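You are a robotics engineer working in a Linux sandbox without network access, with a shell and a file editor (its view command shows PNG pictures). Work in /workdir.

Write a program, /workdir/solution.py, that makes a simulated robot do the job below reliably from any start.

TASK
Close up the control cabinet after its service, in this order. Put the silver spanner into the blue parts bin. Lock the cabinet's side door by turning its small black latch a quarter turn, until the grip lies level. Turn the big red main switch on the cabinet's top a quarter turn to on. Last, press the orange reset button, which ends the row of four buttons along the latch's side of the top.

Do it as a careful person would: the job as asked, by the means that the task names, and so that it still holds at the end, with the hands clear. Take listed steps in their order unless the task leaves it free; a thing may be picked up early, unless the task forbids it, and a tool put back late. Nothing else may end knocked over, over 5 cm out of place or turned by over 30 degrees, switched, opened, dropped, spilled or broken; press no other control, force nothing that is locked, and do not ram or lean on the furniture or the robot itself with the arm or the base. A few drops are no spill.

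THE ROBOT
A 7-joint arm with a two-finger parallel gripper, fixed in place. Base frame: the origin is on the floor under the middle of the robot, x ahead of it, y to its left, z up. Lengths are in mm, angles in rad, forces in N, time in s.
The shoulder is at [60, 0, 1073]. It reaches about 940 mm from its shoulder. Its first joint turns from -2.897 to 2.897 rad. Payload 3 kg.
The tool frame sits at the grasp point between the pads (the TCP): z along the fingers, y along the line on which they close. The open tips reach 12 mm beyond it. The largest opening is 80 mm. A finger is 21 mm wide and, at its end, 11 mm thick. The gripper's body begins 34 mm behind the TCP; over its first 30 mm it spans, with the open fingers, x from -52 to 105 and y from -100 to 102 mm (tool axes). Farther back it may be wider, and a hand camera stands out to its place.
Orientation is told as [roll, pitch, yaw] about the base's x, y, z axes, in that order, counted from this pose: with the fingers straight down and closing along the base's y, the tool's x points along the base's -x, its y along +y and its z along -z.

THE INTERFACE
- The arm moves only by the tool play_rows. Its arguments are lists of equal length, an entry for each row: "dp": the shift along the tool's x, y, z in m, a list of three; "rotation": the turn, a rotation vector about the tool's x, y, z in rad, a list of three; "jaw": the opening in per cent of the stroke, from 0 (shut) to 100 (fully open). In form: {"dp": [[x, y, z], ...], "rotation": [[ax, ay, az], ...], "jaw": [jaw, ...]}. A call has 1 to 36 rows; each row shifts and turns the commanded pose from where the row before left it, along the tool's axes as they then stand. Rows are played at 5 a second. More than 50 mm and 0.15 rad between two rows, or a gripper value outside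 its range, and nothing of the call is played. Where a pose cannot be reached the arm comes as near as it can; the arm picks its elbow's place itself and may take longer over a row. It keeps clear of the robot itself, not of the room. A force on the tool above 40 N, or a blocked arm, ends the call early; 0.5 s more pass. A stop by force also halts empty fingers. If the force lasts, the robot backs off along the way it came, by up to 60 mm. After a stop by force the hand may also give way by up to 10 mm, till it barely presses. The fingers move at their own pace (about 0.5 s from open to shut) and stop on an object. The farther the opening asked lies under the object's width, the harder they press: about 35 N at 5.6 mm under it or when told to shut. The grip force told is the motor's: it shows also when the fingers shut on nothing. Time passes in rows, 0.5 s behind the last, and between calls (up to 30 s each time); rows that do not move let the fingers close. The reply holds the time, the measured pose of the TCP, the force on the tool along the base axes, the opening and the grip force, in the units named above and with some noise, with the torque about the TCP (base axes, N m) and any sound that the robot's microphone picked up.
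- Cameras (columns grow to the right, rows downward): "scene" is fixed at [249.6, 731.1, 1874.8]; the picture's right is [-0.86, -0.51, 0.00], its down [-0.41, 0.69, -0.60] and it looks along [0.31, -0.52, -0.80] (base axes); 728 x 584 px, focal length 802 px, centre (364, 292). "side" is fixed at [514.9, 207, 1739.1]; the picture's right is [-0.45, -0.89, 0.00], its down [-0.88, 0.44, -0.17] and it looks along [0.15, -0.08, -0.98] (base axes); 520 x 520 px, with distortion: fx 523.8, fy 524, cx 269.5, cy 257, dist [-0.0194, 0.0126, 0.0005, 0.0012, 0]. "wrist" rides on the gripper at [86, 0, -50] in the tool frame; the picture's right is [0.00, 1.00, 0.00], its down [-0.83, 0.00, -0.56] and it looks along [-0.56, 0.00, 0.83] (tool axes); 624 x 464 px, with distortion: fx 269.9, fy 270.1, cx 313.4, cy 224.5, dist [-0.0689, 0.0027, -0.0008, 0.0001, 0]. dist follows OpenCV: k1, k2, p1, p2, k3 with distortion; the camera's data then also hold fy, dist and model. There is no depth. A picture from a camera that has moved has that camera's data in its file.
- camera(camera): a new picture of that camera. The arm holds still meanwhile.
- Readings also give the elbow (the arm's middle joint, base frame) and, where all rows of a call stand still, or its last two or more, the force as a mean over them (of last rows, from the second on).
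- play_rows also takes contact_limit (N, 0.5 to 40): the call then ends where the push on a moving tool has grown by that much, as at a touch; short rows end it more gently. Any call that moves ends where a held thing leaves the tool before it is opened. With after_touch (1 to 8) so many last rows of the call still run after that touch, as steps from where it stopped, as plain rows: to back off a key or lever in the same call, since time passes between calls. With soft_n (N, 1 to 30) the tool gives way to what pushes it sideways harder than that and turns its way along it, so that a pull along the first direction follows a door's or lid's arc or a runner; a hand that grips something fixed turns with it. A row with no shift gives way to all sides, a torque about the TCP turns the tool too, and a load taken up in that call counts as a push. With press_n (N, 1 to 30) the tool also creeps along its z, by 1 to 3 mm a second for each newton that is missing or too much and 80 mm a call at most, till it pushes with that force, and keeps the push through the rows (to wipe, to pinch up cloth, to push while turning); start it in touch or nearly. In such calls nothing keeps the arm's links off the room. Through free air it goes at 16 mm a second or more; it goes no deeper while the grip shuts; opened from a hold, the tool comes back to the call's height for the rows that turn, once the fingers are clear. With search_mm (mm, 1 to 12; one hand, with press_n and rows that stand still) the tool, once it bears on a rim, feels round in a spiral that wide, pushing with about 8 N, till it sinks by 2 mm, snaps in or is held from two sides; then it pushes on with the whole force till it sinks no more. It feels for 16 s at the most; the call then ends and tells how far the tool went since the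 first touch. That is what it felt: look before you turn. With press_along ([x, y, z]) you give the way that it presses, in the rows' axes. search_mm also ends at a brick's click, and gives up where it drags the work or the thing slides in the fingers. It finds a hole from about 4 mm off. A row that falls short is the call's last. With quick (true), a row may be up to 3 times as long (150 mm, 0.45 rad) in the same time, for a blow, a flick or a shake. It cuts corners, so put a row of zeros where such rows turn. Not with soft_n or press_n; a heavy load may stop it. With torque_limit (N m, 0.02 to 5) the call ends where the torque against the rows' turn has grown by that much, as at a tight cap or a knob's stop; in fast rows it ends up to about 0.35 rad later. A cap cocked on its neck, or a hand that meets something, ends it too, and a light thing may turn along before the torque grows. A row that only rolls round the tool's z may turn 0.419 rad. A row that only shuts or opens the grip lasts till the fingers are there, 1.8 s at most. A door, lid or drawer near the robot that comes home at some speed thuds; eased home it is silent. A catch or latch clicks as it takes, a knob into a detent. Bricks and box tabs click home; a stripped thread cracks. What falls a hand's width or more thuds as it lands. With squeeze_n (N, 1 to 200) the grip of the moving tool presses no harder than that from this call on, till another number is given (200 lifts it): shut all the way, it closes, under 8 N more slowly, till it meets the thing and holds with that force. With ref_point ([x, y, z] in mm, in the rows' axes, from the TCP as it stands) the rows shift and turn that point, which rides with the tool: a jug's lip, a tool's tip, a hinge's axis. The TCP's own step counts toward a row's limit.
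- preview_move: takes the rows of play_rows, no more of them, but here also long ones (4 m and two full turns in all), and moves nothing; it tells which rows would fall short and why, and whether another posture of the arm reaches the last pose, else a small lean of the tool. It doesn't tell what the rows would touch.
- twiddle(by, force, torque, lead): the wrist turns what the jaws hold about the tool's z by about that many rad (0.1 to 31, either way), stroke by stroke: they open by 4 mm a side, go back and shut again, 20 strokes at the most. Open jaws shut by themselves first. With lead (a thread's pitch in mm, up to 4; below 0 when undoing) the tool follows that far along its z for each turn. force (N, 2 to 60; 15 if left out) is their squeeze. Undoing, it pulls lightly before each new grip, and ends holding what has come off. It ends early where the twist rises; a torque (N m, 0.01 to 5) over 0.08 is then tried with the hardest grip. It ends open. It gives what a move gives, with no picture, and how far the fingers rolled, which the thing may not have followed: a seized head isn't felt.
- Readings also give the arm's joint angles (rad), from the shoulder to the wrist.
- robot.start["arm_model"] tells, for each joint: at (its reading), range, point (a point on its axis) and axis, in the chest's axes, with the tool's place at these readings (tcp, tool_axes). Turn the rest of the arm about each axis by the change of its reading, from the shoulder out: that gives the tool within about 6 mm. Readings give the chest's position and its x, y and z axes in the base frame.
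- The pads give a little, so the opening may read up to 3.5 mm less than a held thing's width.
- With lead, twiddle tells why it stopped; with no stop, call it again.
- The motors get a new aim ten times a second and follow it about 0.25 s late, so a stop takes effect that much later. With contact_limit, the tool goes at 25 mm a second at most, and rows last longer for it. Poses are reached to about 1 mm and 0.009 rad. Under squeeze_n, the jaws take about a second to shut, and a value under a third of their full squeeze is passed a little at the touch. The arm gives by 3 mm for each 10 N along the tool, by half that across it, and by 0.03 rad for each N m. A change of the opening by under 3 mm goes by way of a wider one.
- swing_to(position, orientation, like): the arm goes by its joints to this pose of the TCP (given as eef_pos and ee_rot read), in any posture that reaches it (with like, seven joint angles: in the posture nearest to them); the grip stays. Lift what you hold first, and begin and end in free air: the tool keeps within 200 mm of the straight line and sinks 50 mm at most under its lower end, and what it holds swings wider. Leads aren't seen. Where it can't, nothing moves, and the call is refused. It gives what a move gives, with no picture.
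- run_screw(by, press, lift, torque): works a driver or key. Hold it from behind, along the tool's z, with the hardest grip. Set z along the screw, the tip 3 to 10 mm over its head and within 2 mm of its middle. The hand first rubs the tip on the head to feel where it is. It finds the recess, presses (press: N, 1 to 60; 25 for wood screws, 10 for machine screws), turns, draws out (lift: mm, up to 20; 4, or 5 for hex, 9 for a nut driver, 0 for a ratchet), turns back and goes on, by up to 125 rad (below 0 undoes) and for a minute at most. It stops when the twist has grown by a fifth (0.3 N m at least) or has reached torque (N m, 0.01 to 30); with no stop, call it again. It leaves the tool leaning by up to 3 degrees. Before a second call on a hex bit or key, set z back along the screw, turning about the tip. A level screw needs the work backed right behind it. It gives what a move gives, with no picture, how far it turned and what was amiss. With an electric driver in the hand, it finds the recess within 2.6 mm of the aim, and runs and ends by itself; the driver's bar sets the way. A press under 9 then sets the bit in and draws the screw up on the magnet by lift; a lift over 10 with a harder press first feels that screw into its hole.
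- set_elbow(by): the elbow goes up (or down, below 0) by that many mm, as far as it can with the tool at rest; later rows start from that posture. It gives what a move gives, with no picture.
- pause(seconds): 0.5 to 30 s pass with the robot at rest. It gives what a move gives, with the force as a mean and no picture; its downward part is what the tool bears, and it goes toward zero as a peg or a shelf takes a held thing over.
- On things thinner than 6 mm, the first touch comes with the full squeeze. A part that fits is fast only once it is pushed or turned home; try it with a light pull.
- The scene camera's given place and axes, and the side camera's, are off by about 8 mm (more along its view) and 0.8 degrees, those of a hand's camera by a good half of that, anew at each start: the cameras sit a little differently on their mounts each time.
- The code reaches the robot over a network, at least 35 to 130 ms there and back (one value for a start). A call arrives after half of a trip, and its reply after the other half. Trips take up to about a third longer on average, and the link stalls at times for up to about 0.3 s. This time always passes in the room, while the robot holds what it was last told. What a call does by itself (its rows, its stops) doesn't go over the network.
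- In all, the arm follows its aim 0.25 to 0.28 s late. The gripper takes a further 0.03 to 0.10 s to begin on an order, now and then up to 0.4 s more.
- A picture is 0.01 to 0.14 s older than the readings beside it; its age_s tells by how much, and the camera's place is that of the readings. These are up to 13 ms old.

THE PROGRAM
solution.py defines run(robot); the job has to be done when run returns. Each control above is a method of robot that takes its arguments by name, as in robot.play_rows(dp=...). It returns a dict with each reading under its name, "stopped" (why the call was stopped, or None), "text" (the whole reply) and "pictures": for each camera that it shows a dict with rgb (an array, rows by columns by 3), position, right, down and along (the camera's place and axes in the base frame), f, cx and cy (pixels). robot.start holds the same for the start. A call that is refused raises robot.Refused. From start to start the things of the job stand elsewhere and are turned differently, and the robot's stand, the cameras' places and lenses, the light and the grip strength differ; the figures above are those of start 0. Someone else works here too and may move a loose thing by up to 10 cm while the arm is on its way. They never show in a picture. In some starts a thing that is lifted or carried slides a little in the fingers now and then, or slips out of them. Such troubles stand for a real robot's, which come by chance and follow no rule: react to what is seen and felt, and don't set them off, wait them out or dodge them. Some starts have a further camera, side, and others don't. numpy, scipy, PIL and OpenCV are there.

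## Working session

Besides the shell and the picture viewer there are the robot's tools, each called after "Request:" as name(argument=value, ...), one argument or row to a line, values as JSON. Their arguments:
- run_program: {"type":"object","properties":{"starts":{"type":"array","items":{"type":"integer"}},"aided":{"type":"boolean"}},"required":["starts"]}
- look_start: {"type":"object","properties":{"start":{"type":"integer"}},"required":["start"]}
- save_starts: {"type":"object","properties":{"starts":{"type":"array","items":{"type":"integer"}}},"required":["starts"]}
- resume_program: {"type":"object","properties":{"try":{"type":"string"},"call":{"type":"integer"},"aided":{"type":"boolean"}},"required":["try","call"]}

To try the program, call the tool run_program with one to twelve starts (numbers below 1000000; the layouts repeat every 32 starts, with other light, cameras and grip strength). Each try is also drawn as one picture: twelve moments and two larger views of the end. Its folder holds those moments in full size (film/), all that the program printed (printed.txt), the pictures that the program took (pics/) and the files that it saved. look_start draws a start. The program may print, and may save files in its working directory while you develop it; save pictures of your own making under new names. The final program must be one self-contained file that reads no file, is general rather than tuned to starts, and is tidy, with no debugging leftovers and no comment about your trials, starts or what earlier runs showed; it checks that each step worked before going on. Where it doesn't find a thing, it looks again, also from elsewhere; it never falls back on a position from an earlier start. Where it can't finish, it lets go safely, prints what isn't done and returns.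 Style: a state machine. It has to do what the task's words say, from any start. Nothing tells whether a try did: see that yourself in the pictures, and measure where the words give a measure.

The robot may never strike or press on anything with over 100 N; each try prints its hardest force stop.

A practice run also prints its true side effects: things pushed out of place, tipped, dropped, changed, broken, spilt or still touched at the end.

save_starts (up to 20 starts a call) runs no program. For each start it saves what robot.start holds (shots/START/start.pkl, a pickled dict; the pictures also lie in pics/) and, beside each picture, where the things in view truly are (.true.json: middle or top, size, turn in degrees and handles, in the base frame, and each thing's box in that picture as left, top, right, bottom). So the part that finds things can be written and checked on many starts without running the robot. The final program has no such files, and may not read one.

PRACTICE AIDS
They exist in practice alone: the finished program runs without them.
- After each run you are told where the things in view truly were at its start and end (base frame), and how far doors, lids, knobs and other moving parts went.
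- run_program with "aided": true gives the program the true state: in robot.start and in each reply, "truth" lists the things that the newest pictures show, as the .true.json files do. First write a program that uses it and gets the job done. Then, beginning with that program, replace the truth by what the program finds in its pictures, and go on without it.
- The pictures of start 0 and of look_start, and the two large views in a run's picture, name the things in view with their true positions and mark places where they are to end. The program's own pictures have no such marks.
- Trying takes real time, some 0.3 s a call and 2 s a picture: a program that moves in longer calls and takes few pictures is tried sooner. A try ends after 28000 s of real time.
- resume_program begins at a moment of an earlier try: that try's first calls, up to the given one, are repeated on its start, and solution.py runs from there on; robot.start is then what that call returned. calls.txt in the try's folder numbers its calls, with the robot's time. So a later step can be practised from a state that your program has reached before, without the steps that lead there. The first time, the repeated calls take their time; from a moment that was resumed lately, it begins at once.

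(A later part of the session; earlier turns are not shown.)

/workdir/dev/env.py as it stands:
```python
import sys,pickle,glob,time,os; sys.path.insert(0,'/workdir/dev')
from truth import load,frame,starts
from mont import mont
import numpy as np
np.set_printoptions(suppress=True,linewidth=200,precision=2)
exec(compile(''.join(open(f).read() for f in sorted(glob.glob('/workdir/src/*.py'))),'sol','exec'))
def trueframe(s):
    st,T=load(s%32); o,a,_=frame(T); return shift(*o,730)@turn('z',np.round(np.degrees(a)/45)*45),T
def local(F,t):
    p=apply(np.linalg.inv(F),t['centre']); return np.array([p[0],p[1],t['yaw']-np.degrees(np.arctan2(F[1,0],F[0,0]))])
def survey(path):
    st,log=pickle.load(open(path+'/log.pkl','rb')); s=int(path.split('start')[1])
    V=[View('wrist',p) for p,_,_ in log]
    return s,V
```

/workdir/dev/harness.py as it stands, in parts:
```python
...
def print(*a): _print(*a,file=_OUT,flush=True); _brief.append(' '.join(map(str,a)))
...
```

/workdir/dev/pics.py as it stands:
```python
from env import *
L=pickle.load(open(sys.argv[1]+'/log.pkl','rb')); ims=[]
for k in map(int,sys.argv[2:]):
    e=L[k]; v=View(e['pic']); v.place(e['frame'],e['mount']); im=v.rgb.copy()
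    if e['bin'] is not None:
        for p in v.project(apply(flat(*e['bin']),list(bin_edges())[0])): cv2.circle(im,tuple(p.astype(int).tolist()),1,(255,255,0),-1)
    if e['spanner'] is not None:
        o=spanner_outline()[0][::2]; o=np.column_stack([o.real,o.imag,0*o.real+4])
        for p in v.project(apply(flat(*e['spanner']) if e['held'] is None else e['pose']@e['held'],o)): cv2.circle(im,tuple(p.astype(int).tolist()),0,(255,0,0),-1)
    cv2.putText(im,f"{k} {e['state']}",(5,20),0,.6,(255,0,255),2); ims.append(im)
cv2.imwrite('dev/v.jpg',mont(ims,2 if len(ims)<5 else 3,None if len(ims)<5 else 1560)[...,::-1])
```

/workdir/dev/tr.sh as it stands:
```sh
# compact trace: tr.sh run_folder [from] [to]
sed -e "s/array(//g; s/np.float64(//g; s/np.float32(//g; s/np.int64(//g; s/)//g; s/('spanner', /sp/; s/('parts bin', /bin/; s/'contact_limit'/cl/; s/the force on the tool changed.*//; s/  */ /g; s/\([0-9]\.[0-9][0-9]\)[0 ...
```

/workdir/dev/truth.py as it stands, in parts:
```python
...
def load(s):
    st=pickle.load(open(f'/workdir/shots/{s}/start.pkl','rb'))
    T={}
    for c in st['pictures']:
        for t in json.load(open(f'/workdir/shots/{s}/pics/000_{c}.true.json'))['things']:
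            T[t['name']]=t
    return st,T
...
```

Request:
run_program(
  starts=[5,46,25,1,2,7,10,13,18,19],
  aided=true,
)

```text
start 5: the program ran to its end; ended at 184 s after 93 calls; force stops 0; side effects: none; picture: runs/018_start5/film.png
truly, at the start (base frame, mm): spanner middle [323.0, 710.0, 734.0], turned 0.0 degrees; parts bin middle [334.0, 885.0, 792.0], turned -54.0 degrees; cabinet latch middle [216.0, 488.0, 602.0], turned to 0.0 degrees (shut 0.0, open 90.0); main switch middle [366.0, 515.0, 753.0], turned to 0.0 degrees (shut 0.0, open 90.0); reset button middle [272.0, 478.0, 743.0], slid to -0.0 (shut 0.0, open 4.0)
truly, at the end (base frame, mm): spanner middle [350.0, 899.0, 738.0], turned 52.0 degrees; parts bin middle [334.0, 885.0, 792.0], turned -54.0 degrees; cabinet latch middle [216.0, 486.0, 600.0], turned to 89.9 degrees (shut 0.0, open 90.0); main switch middle [368.0, 515.0, 753.0], turned to 90.0 degrees (shut 0.0, open 90.0); reset button middle [272.0, 478.0, 743.0], slid to -0.0 (shut 0.0, open 4.0); belt stop button middle [272.0, 522.0, 738.0], slid to -0.0 (shut 0.0, open 4.0); belt back button middle [272.0, 572.0, 738.0], slid to -0.0 (shut 0.0, open 4.0); belt start button middle [272.0, 622.0, 738.0], slid to -0.0 (shut 0.0, open 4.0); vacuum on button middle [462.0, 478.0, 743.0], slid to -0.0 (shut 0.0, open 4.0); vacuum off button middle [462.0, 522.0, 738.0], slid to -0.0 (shut 0.0, open 4.0); lift down button middle [462.0, 572.0, 738.0], slid to -0.0 (shut 0.0, open 4.0); lift up button middle [462.0, 622.0, 738.0], slid to -0.0 (shut 0.0, open 4.0); control pendant middle [361.0, 388.0, 602.0], turned 0.0 degrees; pendant power button middle [483.0, 366.0, 667.0], slid to -0.0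 (shut 0.0, open 3.0); emergency stop middle [483.0, 344.0, 613.0], slid to 0.0 (shut 0.0, open 7.0)
truly, parts that move: cabinet latch turns from 0 (shut) to 90 (open) degrees: 0 at the start, 0 to 89.9 on the way, 89.9 at the end; main switch turns from 0 (shut) to 90 (open) degrees: 0 at the start, 0 to 90 on the way, 90 at the end; reset button slides from 0 (shut) to 4 (open) mm: -0 at the start, -0 to 2.7 on the way, -0 at the end; vacuum off button slides from 0 (shut) to 4 (open) mm: -0 at the start, -0 to -0 on the way, -0 at the end; vacuum on button slides from 0 (shut) to 4 (open) mm: -0 at the start, -0 to -0 on the way, -0 at the end; lift down button slides from 0 (shut) to 4 (open) mm: -0 at the start, -0 to -0 on the way, -0 at the end; belt stop button slides from 0 (shut) to 4 (open) mm: -0 at the start, -0 to -0 on the way, -0 at the end; belt back button slides from 0 (shut) to 4 (open) mm: -0 at the start, -0 to -0 on the way, -0 at the end
.. DRAG [ner36] CHOOSE GRASP STOW [ner128] CHECK_BIN RETURN_BIN REACH_LATCH TURN_LATCH TURN_LATCH REACH_SWITCH TURN_SWITCH TURN_SWITCH TURN_SWITCH PRESS_RESET The cabinet is closed up.

start 46: the program ran to its end; ended at 185 s after 85 calls; force stops 0; side effects: none; picture: runs/018_start46/film.png
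truly, at the start (base frame, mm): spanner middle [754.0, 160.0, 734.0], turned -45.0 degrees; parts bin middle [916.0, 241.0, 792.0], turned -57.0 degrees; cabinet latch middle [533.0, 157.0, 602.0], turned to 0.0 degrees (shut 0.0, open 90.0); main switch middle [658.0, 70.0, 753.0], turned to 0.0 degrees (shut 0.0, open 90.0); reset button middle [566.0, 111.0, 743.0], slid to -0.0 (shut 0.0, open 4.0); vacuum on button middle [700.0, -24.0, 743.0], slid to -0.0 (shut 0.0, open 4.0); vacuum off button middle [731.0, 7.0, 738.0], slid to -0.0 (shut 0.0, open 4.0); belt stop button middle [597.0, 142.0, 738.0], slid to -0.0 (shut 0.0, open 4.0); lift down button middle [766.0, 43.0, 738.0], slid to -0.0 (shut 0.0, open 4.0); belt back button middle [632.0, 177.0, 738.0], slid to -0.0 (shut 0.0, open 4.0); pendant power button middle [635.0, -118.0, 667.0], slid to -0.0 (shut 0.0, open 3.0); lift up button middle [802.0, 78.0, 738.0], slid to -0.0 (shut 0.0, open 4.0)
truly, at the end (base frame, mm): spanner middle [941.0, 235.0, 738.0], turned -148.0 degrees; parts bin middle [916.0, 241.0, 792.0], turned -57.0 degrees; cabinet latch middle [531.0, 156.0, 600.0], turned to 90.0 degrees (shut 0.0, open 90.0); main switch middle [660.0, 69.0, 753.0], turned to 90.0 degrees (shut 0.0, open 90.0); reset button middle [566.0, 111.0, 743.0], slid to -0.0 (shut 0.0, open 4.0); belt stop button middle [597.0, 142.0, 738.0], slid to -0.0 (shut 0.0, open 4.0); belt back button middle [632.0, 177.0, 738.0], slid to -0.0 (shut 0.0, open 4.0); belt start button middle [667.0, 212.0, 738.0], slid to -0.0 (shut 0.0, open 4.0); vacuum on button middle [700.0, -24.0, 743.0], slid to -0.0 (shut 0.0, open 4.0); vacuum off button middle [731.0, 7.0, 738.0], slid to -0.0 (shut 0.0, open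 4.0); lift down button middle [766.0, 43.0, 738.0], slid to -0.0 (shut 0.0, open 4.0); lift up button middle [802.0, 78.0, 738.0], slid to -0.0 (shut 0.0, open 4.0); control pendant middle [565.0, -16.0, 602.0], turned -45.0 degrees; emergency stop middle [620.0, -133.0, 613.0], slid to 0.0 (shut 0.0, open 7.0)
truly, parts that move: cabinet latch turns from 0 (shut) to 90 (open) degrees: 0 at the start, 0 to 90 on the way, 90 at the end; main switch turns from 0 (shut) to 90 (open) degrees: 0 at the start, 0 to 90 on the way, 90 at the end; reset button slides from 0 (shut) to 4 (open) mm: -0 at the start, -0 to 3 on the way, -0 at the end; vacuum on button slides from 0 (shut) to 4 (open) mm: -0 at the start, -0 to -0 on the way, -0 at the end; vacuum off button slides from 0 (shut) to 4 (open) mm: -0 at the start, -0 to -0 on the way, -0 at the end; belt stop button slides from 0 (shut) to 4 (open) mm: -0 at the start, -0 to -0 on the way, -0 at the end; lift down button slides from 0 (shut) to 4 (open) mm: -0 at the start, -0 to -0 on the way, -0 at the end; belt back button slides from 0 (shut) to 4 (open) mm: -0 at the start, -0 to -0 on the way, -0 at the end
.. DRAG [ner68] CHOOSE GRASP STOW [ner105] CHECK_BIN ..ok

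start 25: the program ran to its end; ended at 256 s after 136 calls; force stops 0; side effects: none; picture: runs/018_start25/film.png
truly, at the start (base frame, mm): spanner middle [750.0, 183.0, 734.0], turned -45.0 degrees; parts bin middle [863.0, 297.0, 792.0], turned -135.0 degrees; cabinet latch middle [462.0, 157.0, 602.0], turned to 0.0 degrees (shut 0.0, open 90.0); main switch middle [588.0, 70.0, 753.0], turned to 0.0 degrees (shut 0.0, open 90.0); reset button middle [495.0, 111.0, 743.0], slid to -0.0 (shut 0.0, open 4.0); vacuum on button middle [629.0, -24.0, 743.0], slid to -0.0 (shut 0.0, open 4.0)
truly, at the end (base frame, mm): spanner middle [843.0, 300.0, 738.0], turned -41.0 degrees; parts bin middle [867.0, 297.0, 792.0], turned -137.0 degrees; cabinet latch middle [461.0, 156.0, 600.0], turned to 89.9 degrees (shut 0.0, open 90.0); main switch middle [589.0, 69.0, 753.0], turned to 90.0 degrees (shut 0.0, open 90.0); reset button middle [495.0, 111.0, 743.0], slid to -0.0 (shut 0.0, open 4.0); belt stop button middle [526.0, 142.0, 738.0], slid to -0.0 (shut 0.0, open 4.0); belt back button middle [561.0, 177.0, 738.0], slid to -0.0 (shut 0.0, open 4.0); belt start button middle [597.0, 212.0, 738.0], slid to -0.0 (shut 0.0, open 4.0); vacuum on button middle [629.0, -24.0, 743.0], slid to -0.0 (shut 0.0, open 4.0); vacuum off button middle [660.0, 7.0, 738.0], slid to -0.0 (shut 0.0, open 4.0); lift down button middle [696.0, 43.0, 738.0], slid to -0.0 (shut 0.0, open 4.0); lift up button middle [731.0, 78.0, 738.0], slid to -0.0 (shut 0.0, open 4.0); control pendant middle [494.0, -16.0, 602.0], turned -45.0 degrees; emergency stop middle [550.0, -133.0, 613.0], slid to 0.0 (shut 0.0, open 7.0)
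truly, parts that move: cabinet latch turns from 0 (shut) to 90 (open) degrees: 0 at the start, 0 to 89.9 on the way, 89.9 at the end; main switch turns from 0 (shut) to 90 (open) degrees: 0 at the start, 0 to 90 on the way, 90 at the end; reset button slides from 0 (shut) to 4 (open) mm: -0 at the start, -0 to 3 on the way, -0 at the end; vacuum on button slides from 0 (shut) to 4 (open) mm: -0 at the start, -0 to -0 on the way, -0 at the end; belt stop button slides from 0 (shut) to 4 (open) mm: -0 at the start, -0 to -0 on the way, -0 at the end; belt back button slides from 0 (shut) to 4 (open) mm: -0 at the start, -0 to -0 on the way, -0 at the end; vacuum off button slides from 0 (shut) to 4 (open) mm: -0 at the start, -0 to -0 on the way, -0 at the end; lift down button slides from 0 (shut) to 4 (open) mm: -0 at the start, -0 to -0 on the way, -0 at the end
.. DRAG [ner64] [ner7] SURVEY CHOOSE SLIDE_BIN [bin47] SURVEY CHOOSE GRASP STOW [ner88] CHECK_BIN RETURN_BIN [ner45] [bin45] CHECK_BIN ..ok

start 1: the program ran to its end; ended at 189 s after 92 calls; force stops 0; side effects: none; picture: runs/018_start1/film.png
truly, at the start (base frame, mm): spanner middle [606.0, 444.0, 734.0], turned -179.0 degrees; parts bin middle [661.0, 650.0, 792.0], turned -177.0 degrees; cabinet latch middle [516.0, 188.0, 602.0], turned to 0.0 degrees (shut 0.0, open 90.0); main switch middle [666.0, 215.0, 753.0], turned to 0.0 degrees (shut 0.0, open 90.0); reset button middle [572.0, 178.0, 743.0], slid to -0.0 (shut 0.0, open 4.0)
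truly, at the end (base frame, mm): spanner middle [661.0, 661.0, 738.0], turned 92.0 degrees; parts bin middle [662.0, 651.0, 792.0], turned -177.0 degrees; cabinet latch middle [516.0, 186.0, 600.0], turned to 90.0 degrees (shut 0.0, open 90.0); main switch middle [668.0, 215.0, 753.0], turned to 90.0 degrees (shut 0.0, open 90.0); reset button middle [572.0, 178.0, 743.0], slid to -0.0 (shut 0.0, open 4.0); belt stop button middle [572.0, 222.0, 738.0], slid to -0.0 (shut 0.0, open 4.0); belt back button middle [572.0, 272.0, 738.0], slid to -0.0 (shut 0.0, open 4.0); belt start button middle [572.0, 322.0, 738.0], slid to -0.0 (shut 0.0, open 4.0); vacuum on button middle [762.0, 178.0, 743.0], slid to -0.0 (shut 0.0, open 4.0); vacuum off button middle [762.0, 222.0, 738.0], slid to -0.0 (shut 0.0, open 4.0); lift down button middle [762.0, 272.0, 738.0], slid to -0.0 (shut 0.0, open 4.0); lift up button middle [762.0, 322.0, 738.0], slid to -0.0 (shut 0.0, open 4.0); control pendant middle [661.0, 88.0, 602.0], turned 0.0 degrees; emergency stop middle [783.0, 44.0, 613.0], slid to 0.0 (shut 0.0, open 7.0)
truly, parts that move: cabinet latch turns from 0 (shut) to 90 (open) degrees: 0 at the start, 0 to 90 on the way, 90 at the end; main switch turns from 0 (shut) to 90 (open) degrees: 0 at the start, 0 to 90 on the way, 90 at the end; reset button slides from 0 (shut) to 4 (open) mm: -0 at the start, -0 to 2.8 on the way, -0 at the end; vacuum off button slides from 0 (shut) to 4 (open) mm: -0 at the start, -0 to -0 on the way, -0 at the end; belt stop button slides from 0 (shut) to 4 (open) mm: -0 at the start, -0 to -0 on the way, -0 at the end; vacuum on button slides from 0 (shut) to 4 (open) mm: -0 at the start, -0 to -0 on the way, -0 at the end; lift down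 button slides from 0 (shut) to 4 (open) mm: -0 at the start, -0 to -0 on the way, -0 at the end; belt back button slides from 0 (shut) to 4 (open) mm: -0 at the start, -0 to -0 on the way, -0 at the end
.. DRAG [ner19] CHOOSE GRASP STOW [ner113] CHECK_BIN RETURN_BIN REACH_LATCH TURN_LATCH TURN_LATCH REACH_SWITCH TURN_SWITCH TURN_SWITCH TURN_SWITCH PRESS_RESET The cabinet is closed up.

start 2: the program ran to its end; ended at 244 s after 125 calls; force stops 0; side effects: none; picture: runs/018_start2/film.png
truly, at the start (base frame, mm): spanner middle [743.0, 59.0, 734.0], turned 165.0 degrees; parts bin middle [899.0, 169.0, 792.0], turned 32.0 degrees; cabinet latch middle [498.0, -19.0, 602.0], turned to 0.0 degrees (shut 0.0, open 90.0); main switch middle [623.0, -107.0, 753.0], turned to 0.0 degrees (shut 0.0, open 90.0); reset button middle [530.0, -66.0, 743.0], slid to -0.0 (shut 0.0, open 4.0); belt stop button middle [561.0, -35.0, 738.0], slid to -0.0 (shut 0.0, open 4.0); belt back button middle [597.0, 0.0, 738.0], slid to -0.0 (shut 0.0, open 4.0); belt start button middle [632.0, 36.0, 738.0], slid to -0.0 (shut 0.0, open 4.0)
truly, at the end (base frame, mm): spanner middle [844.0, -71.0, 732.0], turned 68.0 degrees; parts bin middle [900.0, 169.0, 792.0], turned 32.0 degrees; cabinet latch middle [498.0, -19.0, 602.0], turned to 0.0 degrees (shut 0.0, open 90.0); main switch middle [623.0, -107.0, 753.0], turned to 0.0 degrees (shut 0.0, open 90.0); reset button middle [530.0, -66.0, 743.0], slid to -0.0 (shut 0.0, open 4.0); belt start button middle [632.0, 36.0, 738.0], slid to -0.0 (shut 0.0, open 4.0); lift up button middle [767.0, -99.0, 738.0], slid to -0.0 (shut 0.0, open 4.0); belt back button middle [597.0, 0.0, 738.0],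 slid to -0.0 (shut 0.0, open 4.0); lift down button middle [731.0, -134.0, 738.0], slid to -0.0 (shut 0.0, open 4.0); belt stop button middle [561.0, -35.0, 738.0], slid to -0.0 (shut 0.0, open 4.0); vacuum off button middle [696.0, -169.0, 738.0], slid to -0.0 (shut 0.0, open 4.0)
truly, parts that move: cabinet latch turns from 0 (shut) to 90 (open) degrees: 0 at the start, 0 to 0 on the way, 0 at the end; main switch turns from 0 (shut) to 90 (open) degrees: 0 at the start, 0 to 0 on the way, 0 at the end; reset button slides from 0 (shut) to 4 (open) mm: -0 at the start, -0 to -0 on the way, -0 at the end; belt stop button slides from 0 (shut) to 4 (open) mm: -0 at the start, -0 to -0 on the way, -0 at the end; belt back button slides from 0 (shut) to 4 (open) mm: -0 at the start, -0 to -0 on the way, -0 at the end; belt start button slides from 0 (shut) to 4 (open) mm: -0 at the start, -0 to -0 on the way, -0 at the end; vacuum off button slides from 0 (shut) to 4 (open) mm: -0 at the start, -0 to -0 on the way, -0 at the end; vacuum on button slides from 0 (shut) to 4 (open) mm: -0 at the start, -0 to -0 on the way, -0 at the end
.. GRASP [ner60] [ner8] [ner23] SURVEY CHOOSE GRASP STOW CHECK_BIN SURVEY CHECK_BIN SURVEY CHECK_BIN SURVEY CHECK_BIN SURVEY Stopped: the spanner is not to be seen. Not done: put the spanner into the bin; lock the door; turn the main switch on; press the reset button.

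start 7: the program ran to its end; ended at 189 s after 95 calls; force stops 0; side effects: none; picture: runs/018_start7/film.png
truly, at the start (base frame, mm): spanner middle [800.0, 27.0, 734.0], turned -54.0 degrees; parts bin middle [873.0, 171.0, 792.0], turned 34.0 degrees; cabinet latch middle [498.0, -19.0, 602.0], turned to -0.0 degrees (shut 0.0, open 90.0); main switch middle [623.0, -107.0, 753.0], turned to 0.0 degrees (shut 0.0, open 90.0); reset button middle [530.0, -66.0, 743.0], slid to -0.0 (shut 0.0, open 4.0); belt stop button middle [561.0, -35.0, 738.0], slid to -0.0 (shut 0.0, open 4.0); belt back button middle [597.0, 0.0, 738.0], slid to -0.0 (shut 0.0, open 4.0); vacuum on button middle [665.0, -201.0, 743.0], slid to -0.0 (shut 0.0, open 4.0); belt start button middle [632.0, 36.0, 738.0], slid to -0.0 (shut 0.0, open 4.0); vacuum off button middle [696.0, -169.0, 738.0], slid to -0.0 (shut 0.0, open 4.0); lift down button middle [731.0, -134.0, 738.0], slid to -0.0 (shut 0.0, open 4.0)
truly, at the end (base frame, mm): spanner middle [885.0, 153.0, 738.0], turned -40.0 degrees; parts bin middle [873.0, 171.0, 793.0], turned 34.0 degrees; cabinet latch middle [496.0, -21.0, 600.0], turned to 90.0 degrees (shut 0.0, open 90.0); main switch middle [624.0, -108.0, 753.0], turned to 90.0 degrees (shut 0.0, open 90.0); reset button middle [530.0, -66.0, 743.0], slid to -0.0 (shut 0.0, open 4.0); belt stop button middle [561.0, -35.0, 738.0], slid to -0.0 (shut 0.0, open 4.0); belt back button middle [597.0, 0.0, 738.0], slid to -0.0 (shut 0.0, open 4.0); belt start button middle [632.0, 36.0, 738.0], slid to -0.0 (shut 0.0, open 4.0); vacuum on button middle [665.0, -201.0, 743.0], slid to -0.0 (shut 0.0, open 4.0); vacuum off button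 middle [696.0, -169.0, 738.0], slid to -0.0 (shut 0.0, open 4.0); lift down button middle [731.0, -134.0, 738.0], slid to -0.0 (shut 0.0, open 4.0); lift up button middle [767.0, -99.0, 738.0], slid to -0.0 (shut 0.0, open 4.0); control pendant middle [529.0, -193.0, 602.0], turned -45.0 degrees; emergency stop middle [585.0, -310.0, 613.0], slid to 0.0 (shut 0.0, open 7.0)
truly, parts that move: cabinet latch turns from 0 (shut) to 90 (open) degrees: -0 at the start, -0 to 90 on the way, 90 at the end; main switch turns from 0 (shut) to 90 (open) degrees: 0 at the start, 0 to 90 on the way, 90 at the end; reset button slides from 0 (shut) to 4 (open) mm: -0 at the start, -0 to 2.9 on the way, -0 at the end; belt stop button slides from 0 (shut) to 4 (open) mm: -0 at the start, -0 to -0 on the way, -0 at the end; belt back button slides from 0 (shut) to 4 (open) mm: -0 at the start, -0 to -0 on the way, -0 at the end; vacuum on button slides from 0 (shut) to 4 (open) mm: -0 at the start, -0 to -0 on the way, -0 at the end; belt start button slides from 0 (shut) to 4 (open) mm: -0 at the start, -0 to -0 on the way, -0 at the end; vacuum off button slides from 0 (shut) to 4 (open) mm: -0 at the start, -0 to -0 on the way, -0 at the end
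.. DRAG [ner49] CHOOSE GRASP STOW [ner92] CHECK_BIN RETURN_BIN REACH_LATCH TURN_LATCH TURN_LATCH TURN_LATCH REACH_SWITCH TURN_SWITCH TURN_SWITCH PRESS_RESET The cabinet is closed up.

start 10: the program ran to its end; ended at 146 s after 74 calls; force stops 1, the hardest at 40 N; side effects: none; picture: runs/018_start10/film.png
truly, at the start (base frame, mm): spanner middle [750.0, -51.0, 734.0], turned -9.0 degrees; parts bin middle [915.0, 33.0, 792.0], turned -135.0 degrees; cabinet latch middle [498.0, -90.0, 602.0], turned to 0.0 degrees (shut 0.0, open 90.0); main switch middle [623.0, -177.0, 753.0], turned to 0.0 degrees (shut 0.0, open 90.0); reset button middle [530.0, -137.0, 743.0], slid to -0.0 (shut 0.0, open 4.0)
truly, at the end (base frame, mm): spanner middle [917.0, 23.0, 738.0], turned 148.0 degrees; parts bin middle [915.0, 33.0, 792.0], turned -135.0 degrees; cabinet latch middle [496.0, -91.0, 600.0], turned to 89.8 degrees (shut 0.0, open 90.0); main switch middle [624.0, -179.0, 753.0], turned to 90.0 degrees (shut 0.0, open 90.0); reset button middle [530.0, -137.0, 743.0], slid to -0.0 (shut 0.0, open 4.0); belt stop button middle [561.0, -106.0, 738.0], slid to -0.0 (shut 0.0, open 4.0); belt back button middle [597.0, -70.0, 738.0], slid to -0.0 (shut 0.0, open 4.0); belt start button middle [632.0, -35.0, 738.0], slid to -0.0 (shut 0.0, open 4.0); vacuum on button middle [665.0, -271.0, 743.0], slid to -0.0 (shut 0.0, open 4.0); vacuum off button middle [696.0, -240.0, 738.0], slid to -0.0 (shut 0.0, open 4.0); lift down button middle [731.0, -205.0, 738.0], slid to -0.0 (shut 0.0, open 4.0); lift up button middle [767.0, -169.0, 738.0], slid to -0.0 (shut 0.0, open 4.0); control pendant middle [529.0, -264.0, 602.0], turned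 -45.0 degrees; pendant power button middle [600.0, -366.0, 667.0], slid to -0.0 (shut 0.0, open 3.0); emergency stop middle [585.0, -381.0, 613.0], slid to 0.0 (shut 0.0, open 7.0)
truly, parts that move: cabinet latch turns from 0 (shut) to 90 (open) degrees: 0 at the start, 0 to 89.8 on the way, 89.8 at the end; main switch turns from 0 (shut) to 90 (open) degrees: 0 at the start, 0 to 90 on the way, 90 at the end; reset button slides from 0 (shut) to 4 (open) mm: -0 at the start, -0 to 3 on the way, -0 at the end; belt stop button slides from 0 (shut) to 4 (open) mm: -0 at the start, -0 to -0 on the way, -0 at the end; vacuum off button slides from 0 (shut) to 4 (open) mm: -0 at the start, -0 to -0 on the way, -0 at the end; vacuum on button slides from 0 (shut) to 4 (open) mm: -0 at the start, -0 to -0 on the way, -0 at the end; belt back button slides from 0 (shut) to 4 (open) mm: -0 at the start, -0 to -0 on the way, -0 at the end; lift down button slides from 0 (shut) to 4 (open) mm: -0 at the start, -0 to -0 on the way, -0 at the end
.. GRASP STOW [ner80] CHECK_BIN ..ok

start 13: the program ran to its end; ended at 177 s after 85 calls; force stops 0; side effects: none; picture: runs/018_start13/film.png
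truly, at the start (base frame, mm): spanner middle [773.0, -58.0, 734.0], turned 152.0 degrees; parts bin middle [899.0, 118.0, 792.0], turned -46.0 degrees; cabinet latch middle [498.0, -90.0, 602.0], turned to 0.0 degrees (shut 0.0, open 90.0); main switch middle [623.0, -177.0, 753.0], turned to 0.0 degrees (shut 0.0, open 90.0); reset button middle [530.0, -137.0, 743.0], slid to -0.0 (shut 0.0, open 4.0); belt stop button middle [561.0, -106.0, 738.0], slid to -0.0 (shut 0.0, open 4.0); belt back button middle [597.0, -70.0, 738.0], slid to -0.0 (shut 0.0, open 4.0); belt start button middle [632.0, -35.0, 738.0], slid to -0.0 (shut 0.0, open 4.0)
truly, at the end (base frame, mm): spanner middle [907.0, 107.0, 738.0], turned 43.0 degrees; parts bin middle [899.0, 118.0, 792.0], turned -46.0 degrees; cabinet latch middle [496.0, -91.0, 600.0], turned to 89.8 degrees (shut 0.0, open 90.0); main switch middle [624.0, -179.0, 753.0], turned to 90.0 degrees (shut 0.0, open 90.0); reset button middle [530.0, -137.0, 743.0], slid to -0.0 (shut 0.0, open 4.0); belt stop button middle [561.0, -106.0, 738.0], slid to -0.0 (shut 0.0, open 4.0); belt back button middle [597.0, -70.0, 738.0], slid to -0.0 (shut 0.0, open 4.0); belt start button middle [632.0, -35.0, 738.0], slid to -0.0 (shut 0.0, open 4.0); vacuum on button middle [665.0, -271.0, 743.0], slid to -0.0 (shut 0.0, open 4.0); vacuum off button middle [696.0, -240.0, 738.0], slid to -0.0 (shut 0.0, open 4.0); lift down button middle [731.0, -205.0, 738.0], slid to -0.0 (shut 0.0, open 4.0); lift up button middle [767.0, -169.0, 738.0], slid to -0.0 (shut 0.0, open 4.0); control pendant middle [529.0, -264.0, 602.0], turned -45.0 degrees; emergency stop middle [585.0, -381.0, 613.0], slid to 0.0 (shut 0.0, open 7.0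)
truly, parts that move: cabinet latch turns from 0 (shut) to 90 (open) degrees: 0 at the start, 0 to 89.8 on the way, 89.8 at the end; main switch turns from 0 (shut) to 90 (open) degrees: 0 at the start, 0 to 90 on the way, 90 at the end; reset button slides from 0 (shut) to 4 (open) mm: -0 at the start, -0 to 3 on the way, -0 at the end; belt stop button slides from 0 (shut) to 4 (open) mm: -0 at the start, -0 to -0 on the way, -0 at the end; belt back button slides from 0 (shut) to 4 (open) mm: -0 at the start, -0 to -0 on the way, -0 at the end; belt start button slides from 0 (shut) to 4 (open) mm: -0 at the start, -0 to -0 on the way, -0 at the end; vacuum on button slides from 0 (shut) to 4 (open) mm: -0 at the start, -0 to -0 on the way, -0 at the end; vacuum off button slides from 0 (shut) to 4 (open) mm: -0 at the start, -0 to -0 on the way, -0 at the end
.. DRAG [ner18] CHOOSE GRASP STOW [ner99] CHECK_BIN ..ok

start 18: the program ran to its end; ended at 299 s after 153 calls; force stops 1, the hardest at 40 N; side effects: none; picture: runs/018_start18/film.png
truly, at the start (base frame, mm): spanner middle [420.0, 623.0, 734.0], turned 0.0 degrees; parts bin middle [443.0, 832.0, 792.0], turned 50.0 degrees; cabinet latch middle [266.0, 438.0, 602.0], turned to 0.0 degrees (shut 0.0, open 90.0); main switch middle [416.0, 465.0, 753.0], turned to 0.0 degrees (shut 0.0, open 90.0); reset button middle [322.0, 428.0, 743.0], slid to -0.0 (shut 0.0, open 4.0)
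truly, at the end (base frame, mm): spanner middle [432.0, 811.0, 738.0], turned -18.0 degrees; parts bin middle [444.0, 833.0, 792.0], turned 50.0 degrees; cabinet latch middle [266.0, 436.0, 600.0], turned to 90.0 degrees (shut 0.0, open 90.0); main switch middle [418.0, 465.0, 753.0], turned to 90.0 degrees (shut 0.0, open 90.0); reset button middle [322.0, 428.0, 743.0], slid to -0.0 (shut 0.0, open 4.0); belt stop button middle [322.0, 472.0, 738.0], slid to -0.0 (shut 0.0, open 4.0); belt back button middle [322.0, 522.0, 738.0], slid to -0.0 (shut 0.0, open 4.0); belt start button middle [322.0, 572.0, 738.0], slid to -0.0 (shut 0.0, open 4.0); vacuum on button middle [512.0, 428.0, 743.0], slid to -0.0 (shut 0.0, open 4.0); vacuum off button middle [512.0, 472.0, 738.0], slid to -0.0 (shut 0.0, open 4.0); lift down button middle [512.0, 522.0, 738.0], slid to -0.0 (shut 0.0, open 4.0); lift up button middle [512.0, 572.0, 738.0], slid to -0.0 (shut 0.0, open 4.0); control pendant middle [411.0, 338.0, 602.0], turned 0.0 degrees; emergency stop middle [533.0, 294.0, 613.0], slid to 0.0 (shut 0.0, open 7.0)
truly, parts that move: cabinet latch turns from 0 (shut) to 90 (open) degrees: 0 at the start, 0 to 90 on the way, 90 at the end; main switch turns from 0 (shut) to 90 (open) degrees: 0 at the start, 0 to 90 on the way, 90 at the end; reset button slides from 0 (shut) to 4 (open) mm: -0 at the start, -0 to 2.7 on the way, -0 at the end; belt stop button slides from 0 (shut) to 4 (open) mm: -0 at the start, -0 to -0 on the way, -0 at the end; belt back button slides from 0 (shut) to 4 (open) mm: -0 at the start, -0 to -0 on the way, -0 at the end; vacuum off button slides from 0 (shut) to 4 (open) mm: -0 at the start, -0 to -0 on the way, -0 at the end; vacuum on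 button slides from 0 (shut) to 4 (open) mm: -0 at the start, -0 to -0 on the way, -0 at the end; lift down button slides from 0 (shut) to 4 (open) mm: -0 at the start, -0 to -0 on the way, -0 at the end
.. GRASP [ner76] SURVEY CHOOSE DRAG SURVEY CHOOSE DRAG SURVEY CHOOSE DRAG [ner25] CHOOSE GRASP STOW [ner115] CHECK_BIN ..ok

start 19: the program ran to its end; ended at 270 s after 125 calls; force stops 1, the hardest at 40 N; side effects: none; picture: runs/018_start19/film.png
truly, at the start (base frame, mm): spanner middle [721.0, 57.0, 734.0], turned -45.0 degrees; parts bin middle [877.0, 136.0, 792.0], turned 144.0 degrees; cabinet latch middle [498.0, 51.0, 602.0], turned to 0.0 degrees (shut 0.0, open 90.0); main switch middle [623.0, -36.0, 753.0], turned to 0.0 degrees (shut 0.0, open 90.0); reset button middle [530.0, 4.0, 743.0], slid to -0.0 (shut 0.0, open 4.0); belt stop button middle [561.0, 36.0, 738.0], slid to -0.0 (shut 0.0, open 4.0)
truly, at the end (base frame, mm): spanner middle [881.0, 221.0, 738.0], turned -140.0 degrees; parts bin middle [853.0, 206.0, 792.0], turned 145.0 degrees; cabinet latch middle [496.0, 50.0, 600.0], turned to 89.8 degrees (shut 0.0, open 90.0); main switch middle [624.0, -37.0, 753.0], turned to 90.0 degrees (shut 0.0, open 90.0); reset button middle [530.0, 4.0, 743.0], slid to -0.0 (shut 0.0, open 4.0); belt stop button middle [561.0, 36.0, 738.0], slid to -0.0 (shut 0.0, open 4.0); belt back button middle [597.0, 71.0, 738.0], slid to -0.0 (shut 0.0, open 4.0); belt start button middle [632.0, 106.0, 738.0], slid to -0.0 (shut 0.0, open 4.0); vacuum on button middle [665.0, -130.0, 743.0], slid to -0.0 (shut 0.0, open 4.0); vacuum off button middle [696.0, -99.0, 738.0], slid to -0.0 (shut 0.0, open 4.0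); lift down button middle [731.0, -63.0, 738.0], slid to -0.0 (shut 0.0, open 4.0); lift up button middle [767.0, -28.0, 738.0], slid to -0.0 (shut 0.0, open 4.0); control pendant middle [529.0, -122.0, 602.0], turned -45.0 degrees; pendant power button middle [600.0, -224.0, 667.0], slid to -0.0 (shut 0.0, open 3.0); emergency stop middle [585.0, -239.0, 613.0], slid to 0.0 (shut 0.0, open 7.0)
truly, parts that move: cabinet latch turns from 0 (shut) to 90 (open) degrees: 0 at the start, 0 to 89.8 on the way, 89.8 at the end; main switch turns from 0 (shut) to 90 (open) degrees: 0 at the start, 0 to 90 on the way, 90 at the end; reset button slides from 0 (shut) to 4 (open) mm: -0 at the start, -0 to 3 on the way, -0 at the end; belt stop button slides from 0 (shut) to 4 (open) mm: -0 at the start, -0 to -0 on the way, -0 at the end; vacuum off button slides from 0 (shut) to 4 (open) mm: -0 at the start, -0 to -0 on the way, -0 at the end; vacuum on button slides from 0 (shut) to 4 (open) mm: -0 at the start, -0 to -0 on the way, -0 at the end; belt back button slides from 0 (shut) to 4 (open) mm: -0 at the start, -0 to -0 on the way, -0 at the end; lift down button slides from 0 (shut) to 4 (open) mm: -0 at the start, -0 to -0 on the way, -0 at the end
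.. GRASP [bin74] SURVEY CHOOSE DRAG [ner52] CHOOSE DRAG [ner21] CHOOSE GRASP STOW [ner75] CHECK_BIN RETURN_BIN REACH_LATCH TURN_LATCH TURN_LATCH REACH_SWITCH TURN_SWITCH TURN_SWITCH TURN_SWITCH PRESS_RESET The cabinet is closed up.
```

```bash
cd /workdir && for s in 10 18 19; do echo == $s; grep -n -B3 -A1 "40 N\|above" runs/018_start$s/trace.txt | sed -e 's/array(//g; s/np.float64(//g; s/  */ /g' | cut -c1-260 | head -6; done; for s in 5 1 19; do echo == $s; n=$(grep -n "^TURN_SWITCH" runs/018_start$s/trace.txt | head -1 | cut -d: -f1); sh dev/tr.sh runs/018_start$s $n | grep "read_grip\|torque" | cut -c1-175; done; grep read_grip runs/018_start7/trace.txt
```

```text
== 10
86- read_grip -2.0
87- play_ 2 [ 0.4 -1. 97. ] F [-0.7, -0.7, -1.3] T 0.03 open 48.1 q [-0.3 0.5 -0. 2.1 -0. 0.6 -1.9] t 118.6 
88- play_ 3 {'contact_limit': 6} [-1.3 -2.5 40.5] F [0.9, 0.2, 0.1] T 0.03 open 48.1 q [-0.3 0.6 -0. 2. -0. 0.5 -1.9] t 121.7 
89: play_ 2 {'squeeze_n': 200} [ 0. -1.1 40.5] F [0.0, -0.1, 0.3] T 0.06 open 13.0 G 23.0 q [-0.3 0.6 -0. 2. -0. 0.5 -1.9] t 122.6 ['stops so far: 1, the hardest at 40 N', 'stopped in row 1: the force on the tool passed its limit at 40 N (the readings are from
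90: play_ 2 {'squeeze_n': 200} [ 0. -1.1 40.5] F [0.7, 0.1, 0.1] T 0.14 open 13.0 G 23.3 q [-0.3 0.6 -0. 2. -0. 0.5 -1.9] t 123.8 ['stops so far: 1, the hardest at 40 N'] 
91: play_ 24 {'torque_limit': 1.2} [-1.9 -0.9 40.6] F [-6.6, 4.8, 1.6] T 0.3 open 13.0 G 23.3 q [-0. 0.7 -0.3 2. 0.4 0.5 -0.5] t 129.2 ['heard: click', 'stops so far: 1, the hardest at 40 N'] 
== 18
202- read_grip 0.0
203- play_ 2 [-1.1 -0.4 97.9] F [-0.3, 0.1, -0.3] T 0.05 open 48.0 q [ 0.9 0.5 0. 2.1 -0. 0.6 -1.4] t 271.2 
204- play_ 3 {'contact_limit': 6} [ 0. -1.2 39.7] F [0.0, -0.1, 0.2] T 0.02 open 48.0 q [ 0.9 0.6 -0. 2.1 0. 0.5 -1.5] t 274.2 
205: play_ 2 {'squeeze_n': 200} [ 0.2 -0.7 40.7] F [0.0, 0.2, 1.1] T 0.05 open 34.7 q [ 0.9 0.6 -0. 2.1 0. 0.5 -1.5] t 275.0 ['stops so far: 1, the hardest at 40 N', 'stopped in row 1: the force on the tool passed its limit at 40 N (the readings are from after
206: play_ 2 {'squeeze_n': 200} [ 0.3 -0.6 41. ] F [0.1, -0.8, -1.1] T 0.38 open 12.8 G 32.2 q [ 0.9 0.6 -0. 2.1 0. 0.5 -1.4] t 276.2 ['stops so far: 1, the hardest at 40 N'] 
207: play_ 2 {'squeeze_n': 200} [ 0.3 -0.6 41. ] F [0.0, -0.5, 0.3] T 0.46 open 12.8 G 31.8 q [ 0.9 0.6 -0. 2.1 0. 0.5 -1.4] t 277.1 ['stops so far: 1, the hardest at 40 N'] 
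== 19
162- read_grip 0.0
163- play_ 2 [ 0.4 -0.2 97.8] F [-1.6, -0.3, -1.2] T 0.01 open 47.5 q [-0.1 0.4 0. 2.2 -0. 0.5 -1.6] t 241.6 
164- play_ 3 {'contact_limit': 6} [-0.3 0.2 39.9] F [-0.3, -0.5, 0.3] T 0.02 open 47.5 q [-0.1 0.6 0. 2.1 -0. 0.4 -1.6] t 244.7 
165: play_ 2 {'squeeze_n': 200} [-0.7 0. 41.1] F [0.6, -0.3, 0.6] T 0.02 open 32.9 q [-0.1 0.6 0. 2.1 -0. 0.4 -1.6] t 245.7 ['stops so far: 1, the hardest at 40 N', 'stopped in row 1: the force on the tool passed its limit at 40 N (the readings are from after 
166: play_ 2 {'squeeze_n': 200} [-0.3 0.1 40.9] F [1.1, -0.1, 1.6] T 0.21 open 12.6 G 36.4 q [-0.1 0.6 0. 2.1 -0. 0.4 -1.6] t 246.9 ['stops so far: 1, the hardest at 40 N'] 
167: play_ 2 {'squeeze_n': 200} [-0.3 0.1 40.8] F [0.7, -0.6, 1.2] T 0.31 open 12.6 G 36.7 q [-0.1 0.6 0. 2.1 -0. 0.4 -1.6] t 248.0 ['stops so far: 1, the hardest at 40 N'] 
== 5
 read_grip 0.0
 read_grip 0.0
 play_ 24 {'torque_limit': 1.2} [-0.3 0.3 40.9] F [-7.3, -4.7, 1.9] T 0.53 open 13.2 G 20.6 q [ 1.4 0.7 -0.3 2. 0.4 0.5 -0. ] t 166.6 ['heard: click'] 
 read_grip 90.0
== 1
 read_grip 0.0
 read_grip 0.0
 play_ 24 {'torque_limit': 1.2} [-0.8 -0.7 43.2] F [-5.1, -2.3, 4.5] T 1.13 open 13.0 G 43.5 q [ 0.6 0.8 -0.3 1.8 0.4 0.6 -0.7] t 171.0 ['heard: click'] 
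 read_grip 90.0
== 19
 read_grip -2.0
 read_grip 0.0
 play_ 24 {'torque_limit': 1.2} [-1.1 0.2 40.9] F [-2.2, -0.6, 1.4] T 0.38 open 12.6 G 37.5 q [ 0.2 0.6 -0.3 2.1 0.3 0.4 -0.3] t 253.4 ['heard: click', 'stops so far: 1, the h
 read_grip 90.0
      read_grip 0.0
      read_grip 72.0
      read_grip 90.0
      read_grip -2.0
      read_grip 90.0
```

```bash
cd /workdir && for s in 5 1 19; do echo == $s; n=$(grep -n "^TURN_SWITCH" runs/018_start$s/trace.txt | head -1 | cut -d: -f1); sh dev/tr.sh runs/018_start$s $((n+3)) $((n+8)) | sed 's/ q \[[^]]*\]//' | cut -c1-135; done;  n=$(grep -n "^TURN_LATCH" runs/018_start7/trace.txt | head -1 | cut -d: -f1); sh dev/tr.sh runs/018_start7 $((n+3)) $((n+8)) | sed 's/ q \[[^]]*\]//' | cut -c1-135; python dev/pics.py runs/018_start1 $(python - <<'E'
import pickle; L=pickle.load(open('/workdir/runs/018_start1/log.pkl','rb')); print(len(L)-3,len(L)-1)
E
)
```

```text
== 5
 play_ 2 [ 0.5 -0.4 99.8] F [0.6, -0.2, -0.3] T 0.04 open 48.0 t 145.6 
 play_ 3 {cl: 6} [-1.1 -1.4 38. ] F [0.1, -0.6, 0.3] T 0.03 open 48.0 t 148.8 
 play_ 2 {'squeeze_n': 200} [ 0.3 0. 38.8] F [4.2, 2.9, 0.1] T 0.13 open 39.7 G 21.4 t 150.2 
 play_ 2 {'squeeze_n': 200} [ 0.3 0. 38.8] F [3.4, 3.4, 0.6] T 0.13 open 39.7 G 21.1 t 151.3 
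 play_ 2 [ 0.3 0. 38.8] F [0.3, 0.8, 1.1] T 0.05 open 48.5 t 152.9 
 play_ 3 [ 1.1 -0.1 98.2] F [-0.5, -0.2, -0.1] T 0.02 open 48.5 t 154.2 
== 1
 play_ 2 [-0.2 -0.1 97.9] F [0.4, -0.3, 0.8] T 0.02 open 48.2 t 151.4 
 play_ 3 {cl: 6} [ 0.6 -0.1 39.8] F [-0.4, 0.1, -0.1] T 0.03 open 48.2 t 154.5 
 play_ 2 {'squeeze_n': 200} [ 0.3 -0.4 40. ] F [-3.3, -0.8, 0.5] T 0.07 open 39.2 G 44.1 t 155.8 
 play_ 2 {'squeeze_n': 200} [ 0.3 -0.4 40. ] F [-3.1, -0.7, 0.8] T 0.08 open 39.2 G 43.8 t 156.8 
 play_ 2 [ 1.2 0.1 40.3] F [-0.4, 0.4, 0.0] T 0.04 open 48.3 t 157.8 
 play_ 3 [ 0.1 -0. 96.2] F [-0.3, 0.5, -0.4] T 0.04 open 48.3 t 159.0 
== 19
 play_ 2 [-0.6 0.5 98. ] F [0.4, 0.4, 0.3] T 0.03 open 48.2 t 232.3 
 play_ 3 {cl: 6} [-1.8 0.4 38.5] F [1.0, -0.3, -1.1] T 0.02 open 48.2 t 235.5 
 play_ 2 {'squeeze_n': 200} [-1.4 1. 38.6] F [3.0, 0.4, 0.5] T 0.02 open 39.4 G 36.7 t 236.7 
 play_ 2 {'squeeze_n': 200} [-1.4 1. 38.6] F [1.9, -0.5, 0.8] T 0.07 open 39.4 G 37.0 t 237.7 
 play_ 2 [-1.7 0.2 37.6] F [-0.7, -0.3, -0.1] T 0.03 open 47.5 t 239.0 
 play_ 3 [ -1.4 0.8 100.3] F [-0.1, 0.1, 0.0] T 0.03 open 47.5 t 240.2 
 play_ 2 [-203.6 1. -141.4] F [-0.3, -1.0, -0.9] T 0.04 open 48.2 t 117.2 
 play_ 2 {cl: 6} [-176.3 1.9 -142. ] F [-0.4, 0.0, 0.3] T 0.04 open 48.2 t 119.1 
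 play_ 20 {cl: 10} [-172. -22.7 -142.4] F [0.2, 1.9, 5.1] T 0.16 open 49.3 t 123.7 
 play_ 2 {cl: 6} [-170.8 -25.3 -129.2] F [0.0, -0.4, 0.1] T 0.02 open 48.7 t 125.0 
 play_ 2 {'squeeze_n': 15} [-171.3 -24.3 -130.9] F [2.8, 2.3, -1.9] T 0.2 open 23.5 G 14.7 t 127.0 
 play_ 2 {'squeeze_n': 15} [-171.3 -24.3 -130.9] F [2.8, 1.3, -1.6] T 0.18 open 23.5 G 14.1 t 128.0 
```

View /workdir/dev/v.jpg

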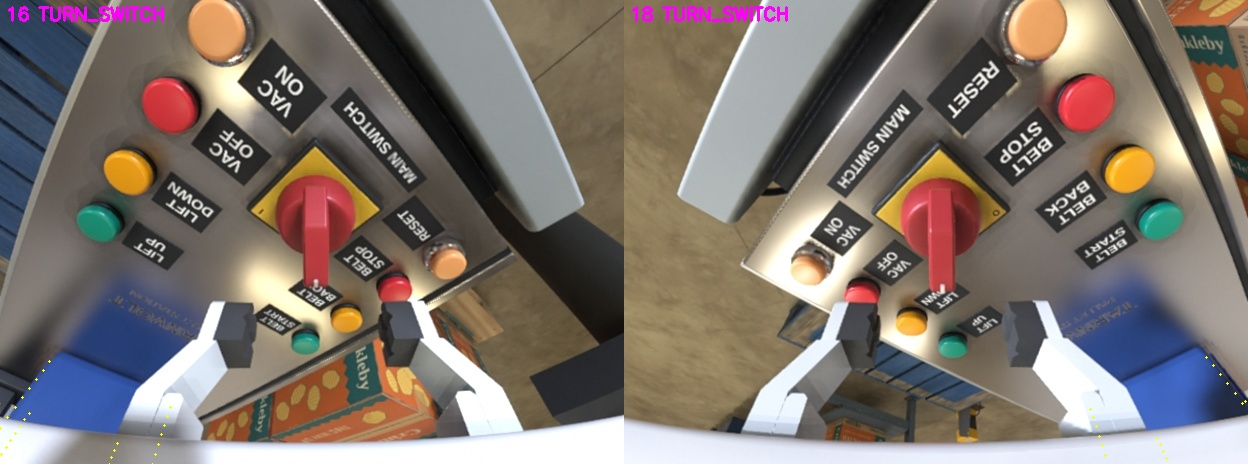

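```bash
cd /workdir && f(){ sh dev/tr.sh runs/$1 | sed 's/ q \[[^]]*\]//; s/ T [0-9.]*//; s/ t [0-9.]*//; s/bin\[.*\]$//' | grep -v "^ swing\|^ play_ 2 \[\|bin_gone False" | awk "/$2/{c++} c>=$3" | head -$4 | cut -c1-140; }; echo == 18; f 018_start18 '^CHOOSE' 2 32 | grep -v "^ pic"; echo == 2; f 018_start2 '^CHOOSE' 1 48 | grep -v "^ play_ [0-9]* \[.*G\|find_spanner" | awk '!(/^ pic/ && p==$3$4){print} {p=$3$4}'
```

```text
== 18
CHOOSE
 plan_for ('DRAG', [-16.15, 215.28, 18. ], [ 0., 0., -1.], [-20, -20, 0]
DRAG
 find_spanner ([ 40., 225., 9.], 0.60, 0.94
 play_ 5 {cl: 5} [-14.6 216.4 76.8] F [0.4, -0.9, -0.1] open 0.0 G 22.9 
 find_spanner ([ 40. , 225. , 9.5], 0.85, 0.55
 play_ 3 {cl: 5} [-14.6 214.1 26.3] F [0.2, -0.8, -0.7] open 0.0 G 23.1 
 play_ 12 {cl: 3} [-17.8 215.4 21.7] F [-0.2, 0.1, 0.5] open 0.0 G 22.8 ["stopped in row 7: 
 play_ 9 [-18.8 215.1 215. ] F [0.6, 0.7, 0.0] open 0.0 G 22.7 
SURVEY
 find_bin [ 27.04 368.38 50.52]
 find_spanner ([ 40. , 225. , 10.5], 0.63, 0.97
CHOOSE
 plan_for ('DRAG', [-15.06, 214.79, 18. ], [ 0., 0., -1.], [-20, -20, 0]
DRAG
 find_spanner ([ 39. , 225. , 8.5], 0.64, 0.97
 play_ 5 {cl: 5} [-15.8 214.9 78.5] F [-0.1, -0.3, -0.7] open 0.0 G 23.1 
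 find_spanner ([ 40. , 226. , 9.5], 0.85, 0.76
 play_ 3 {cl: 5} [-15.4 213.8 26.8] F [-1.0, -0.8, -0.5] open 0.0 G 23.1 
 play_ 12 {cl: 3} [-15.4 214.9 21.6] F [0.3, 0.3, 0.4] open 0.0 G 23.1 ["stopped in row 5: 
 play_ 9 [-15.4 215.3 215.2] F [-0.3, 0.2, 0.4] open 0.0 G 23.4 
SURVEY
== 2
CHOOSE
 plan_for ('GRASP', [-32., 204., 12.], [ 0., 0., -1.], None
GRASP
 pic 6 sp[-33., 203., 4., 210., 1.] 
 play_ 6 {cl: 5} [-32.3 203.8 71.7] F [-0.7, 0.9, 0.2] open 30.6 MOVED spanner [ -2. -60. 0.]
 pic 7 sp[ 14., 154., 4., 219., 1.] 
 play_ 7 [-31.5 204. 215.1] F [-0.5, -0.2, -0.1] open 30.6 MOVED spanner [ 0. -23. 0.]
SURVEY
 pic 8 sp[ 30., 137., 4., 219., 1.] 
 find_bin [ 0.73 391.68 76.73]
CHOOSE
 plan_for ('GRASP', [ 40.39, 146.47, 13.64], [-0.14, -0.11, -0.98], None
GRASP
 pic 13 sp[ 30., 137., 4., 219., 1.] 
 play_ 6 {cl: 5} [ 39.4 146.4 74.1] F [-0.2, -0.3, 0.7] open 30.6 
 pic 14 sp[ 30., 137., 4., 219., 1.] 
 play_ 3 {cl: 5} [ 40.1 147.4 21.2] F [0.2, 0.0, 0.4] open 30.6 
 play_ 11 {cl: 3} [ 40.9 146.5 13.3] F [0.6, -0.2, -0.4] open 30.6 ["stopped in row 9: 
 pic 15 sp[ 30., 137., 4., 219., 1.] 
 play_ 2 {'squeeze_n': 200} [ 40.5 146.3 13.4] F [1.1, 0.5, 2.3] open 12.4 G 43.1 
 play_ 2 {'squeeze_n': 200} [ 40.7 146.3 13.4] F [-1.0, 0.9, 4.8] open 12.4 G 42.7 
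STOW
CHECK_BIN
 pic 16 sp[131., 182., 2., 113., 0.] 
 spanner_in_bin False
SURVEY
 pic 17 sp[131., 182., 2., 113., 0.] 
 find_bin [ 0.63 391.94 76.64]
CHECK_BIN
 pic 22 sp[131., 182., 2., 113., 0.] 
 spanner_in_bin False
SURVEY
```

```bash
cd /workdir && grep -A1 "^STOW" runs/018_start2/trace.txt | cut -c1-420; python dev/pics.py runs/018_start2 17 19
```

```text
STOW
      play_ 23  [-20.  394.9 239.4] F [-0.7, 0.2, -0.9] T 0.02 open 0.0 G 33.1 q [ 0.5  1.  -0.3  0.9 -0.4  1.  -1.8] t 109.9 ['stopped in row 23: the held thing left the tool; the commanded pose is now the measured one'] inhand [-36. 214. 278.] vs [-11.  -0.  11.] tilt 0 vs 49
```

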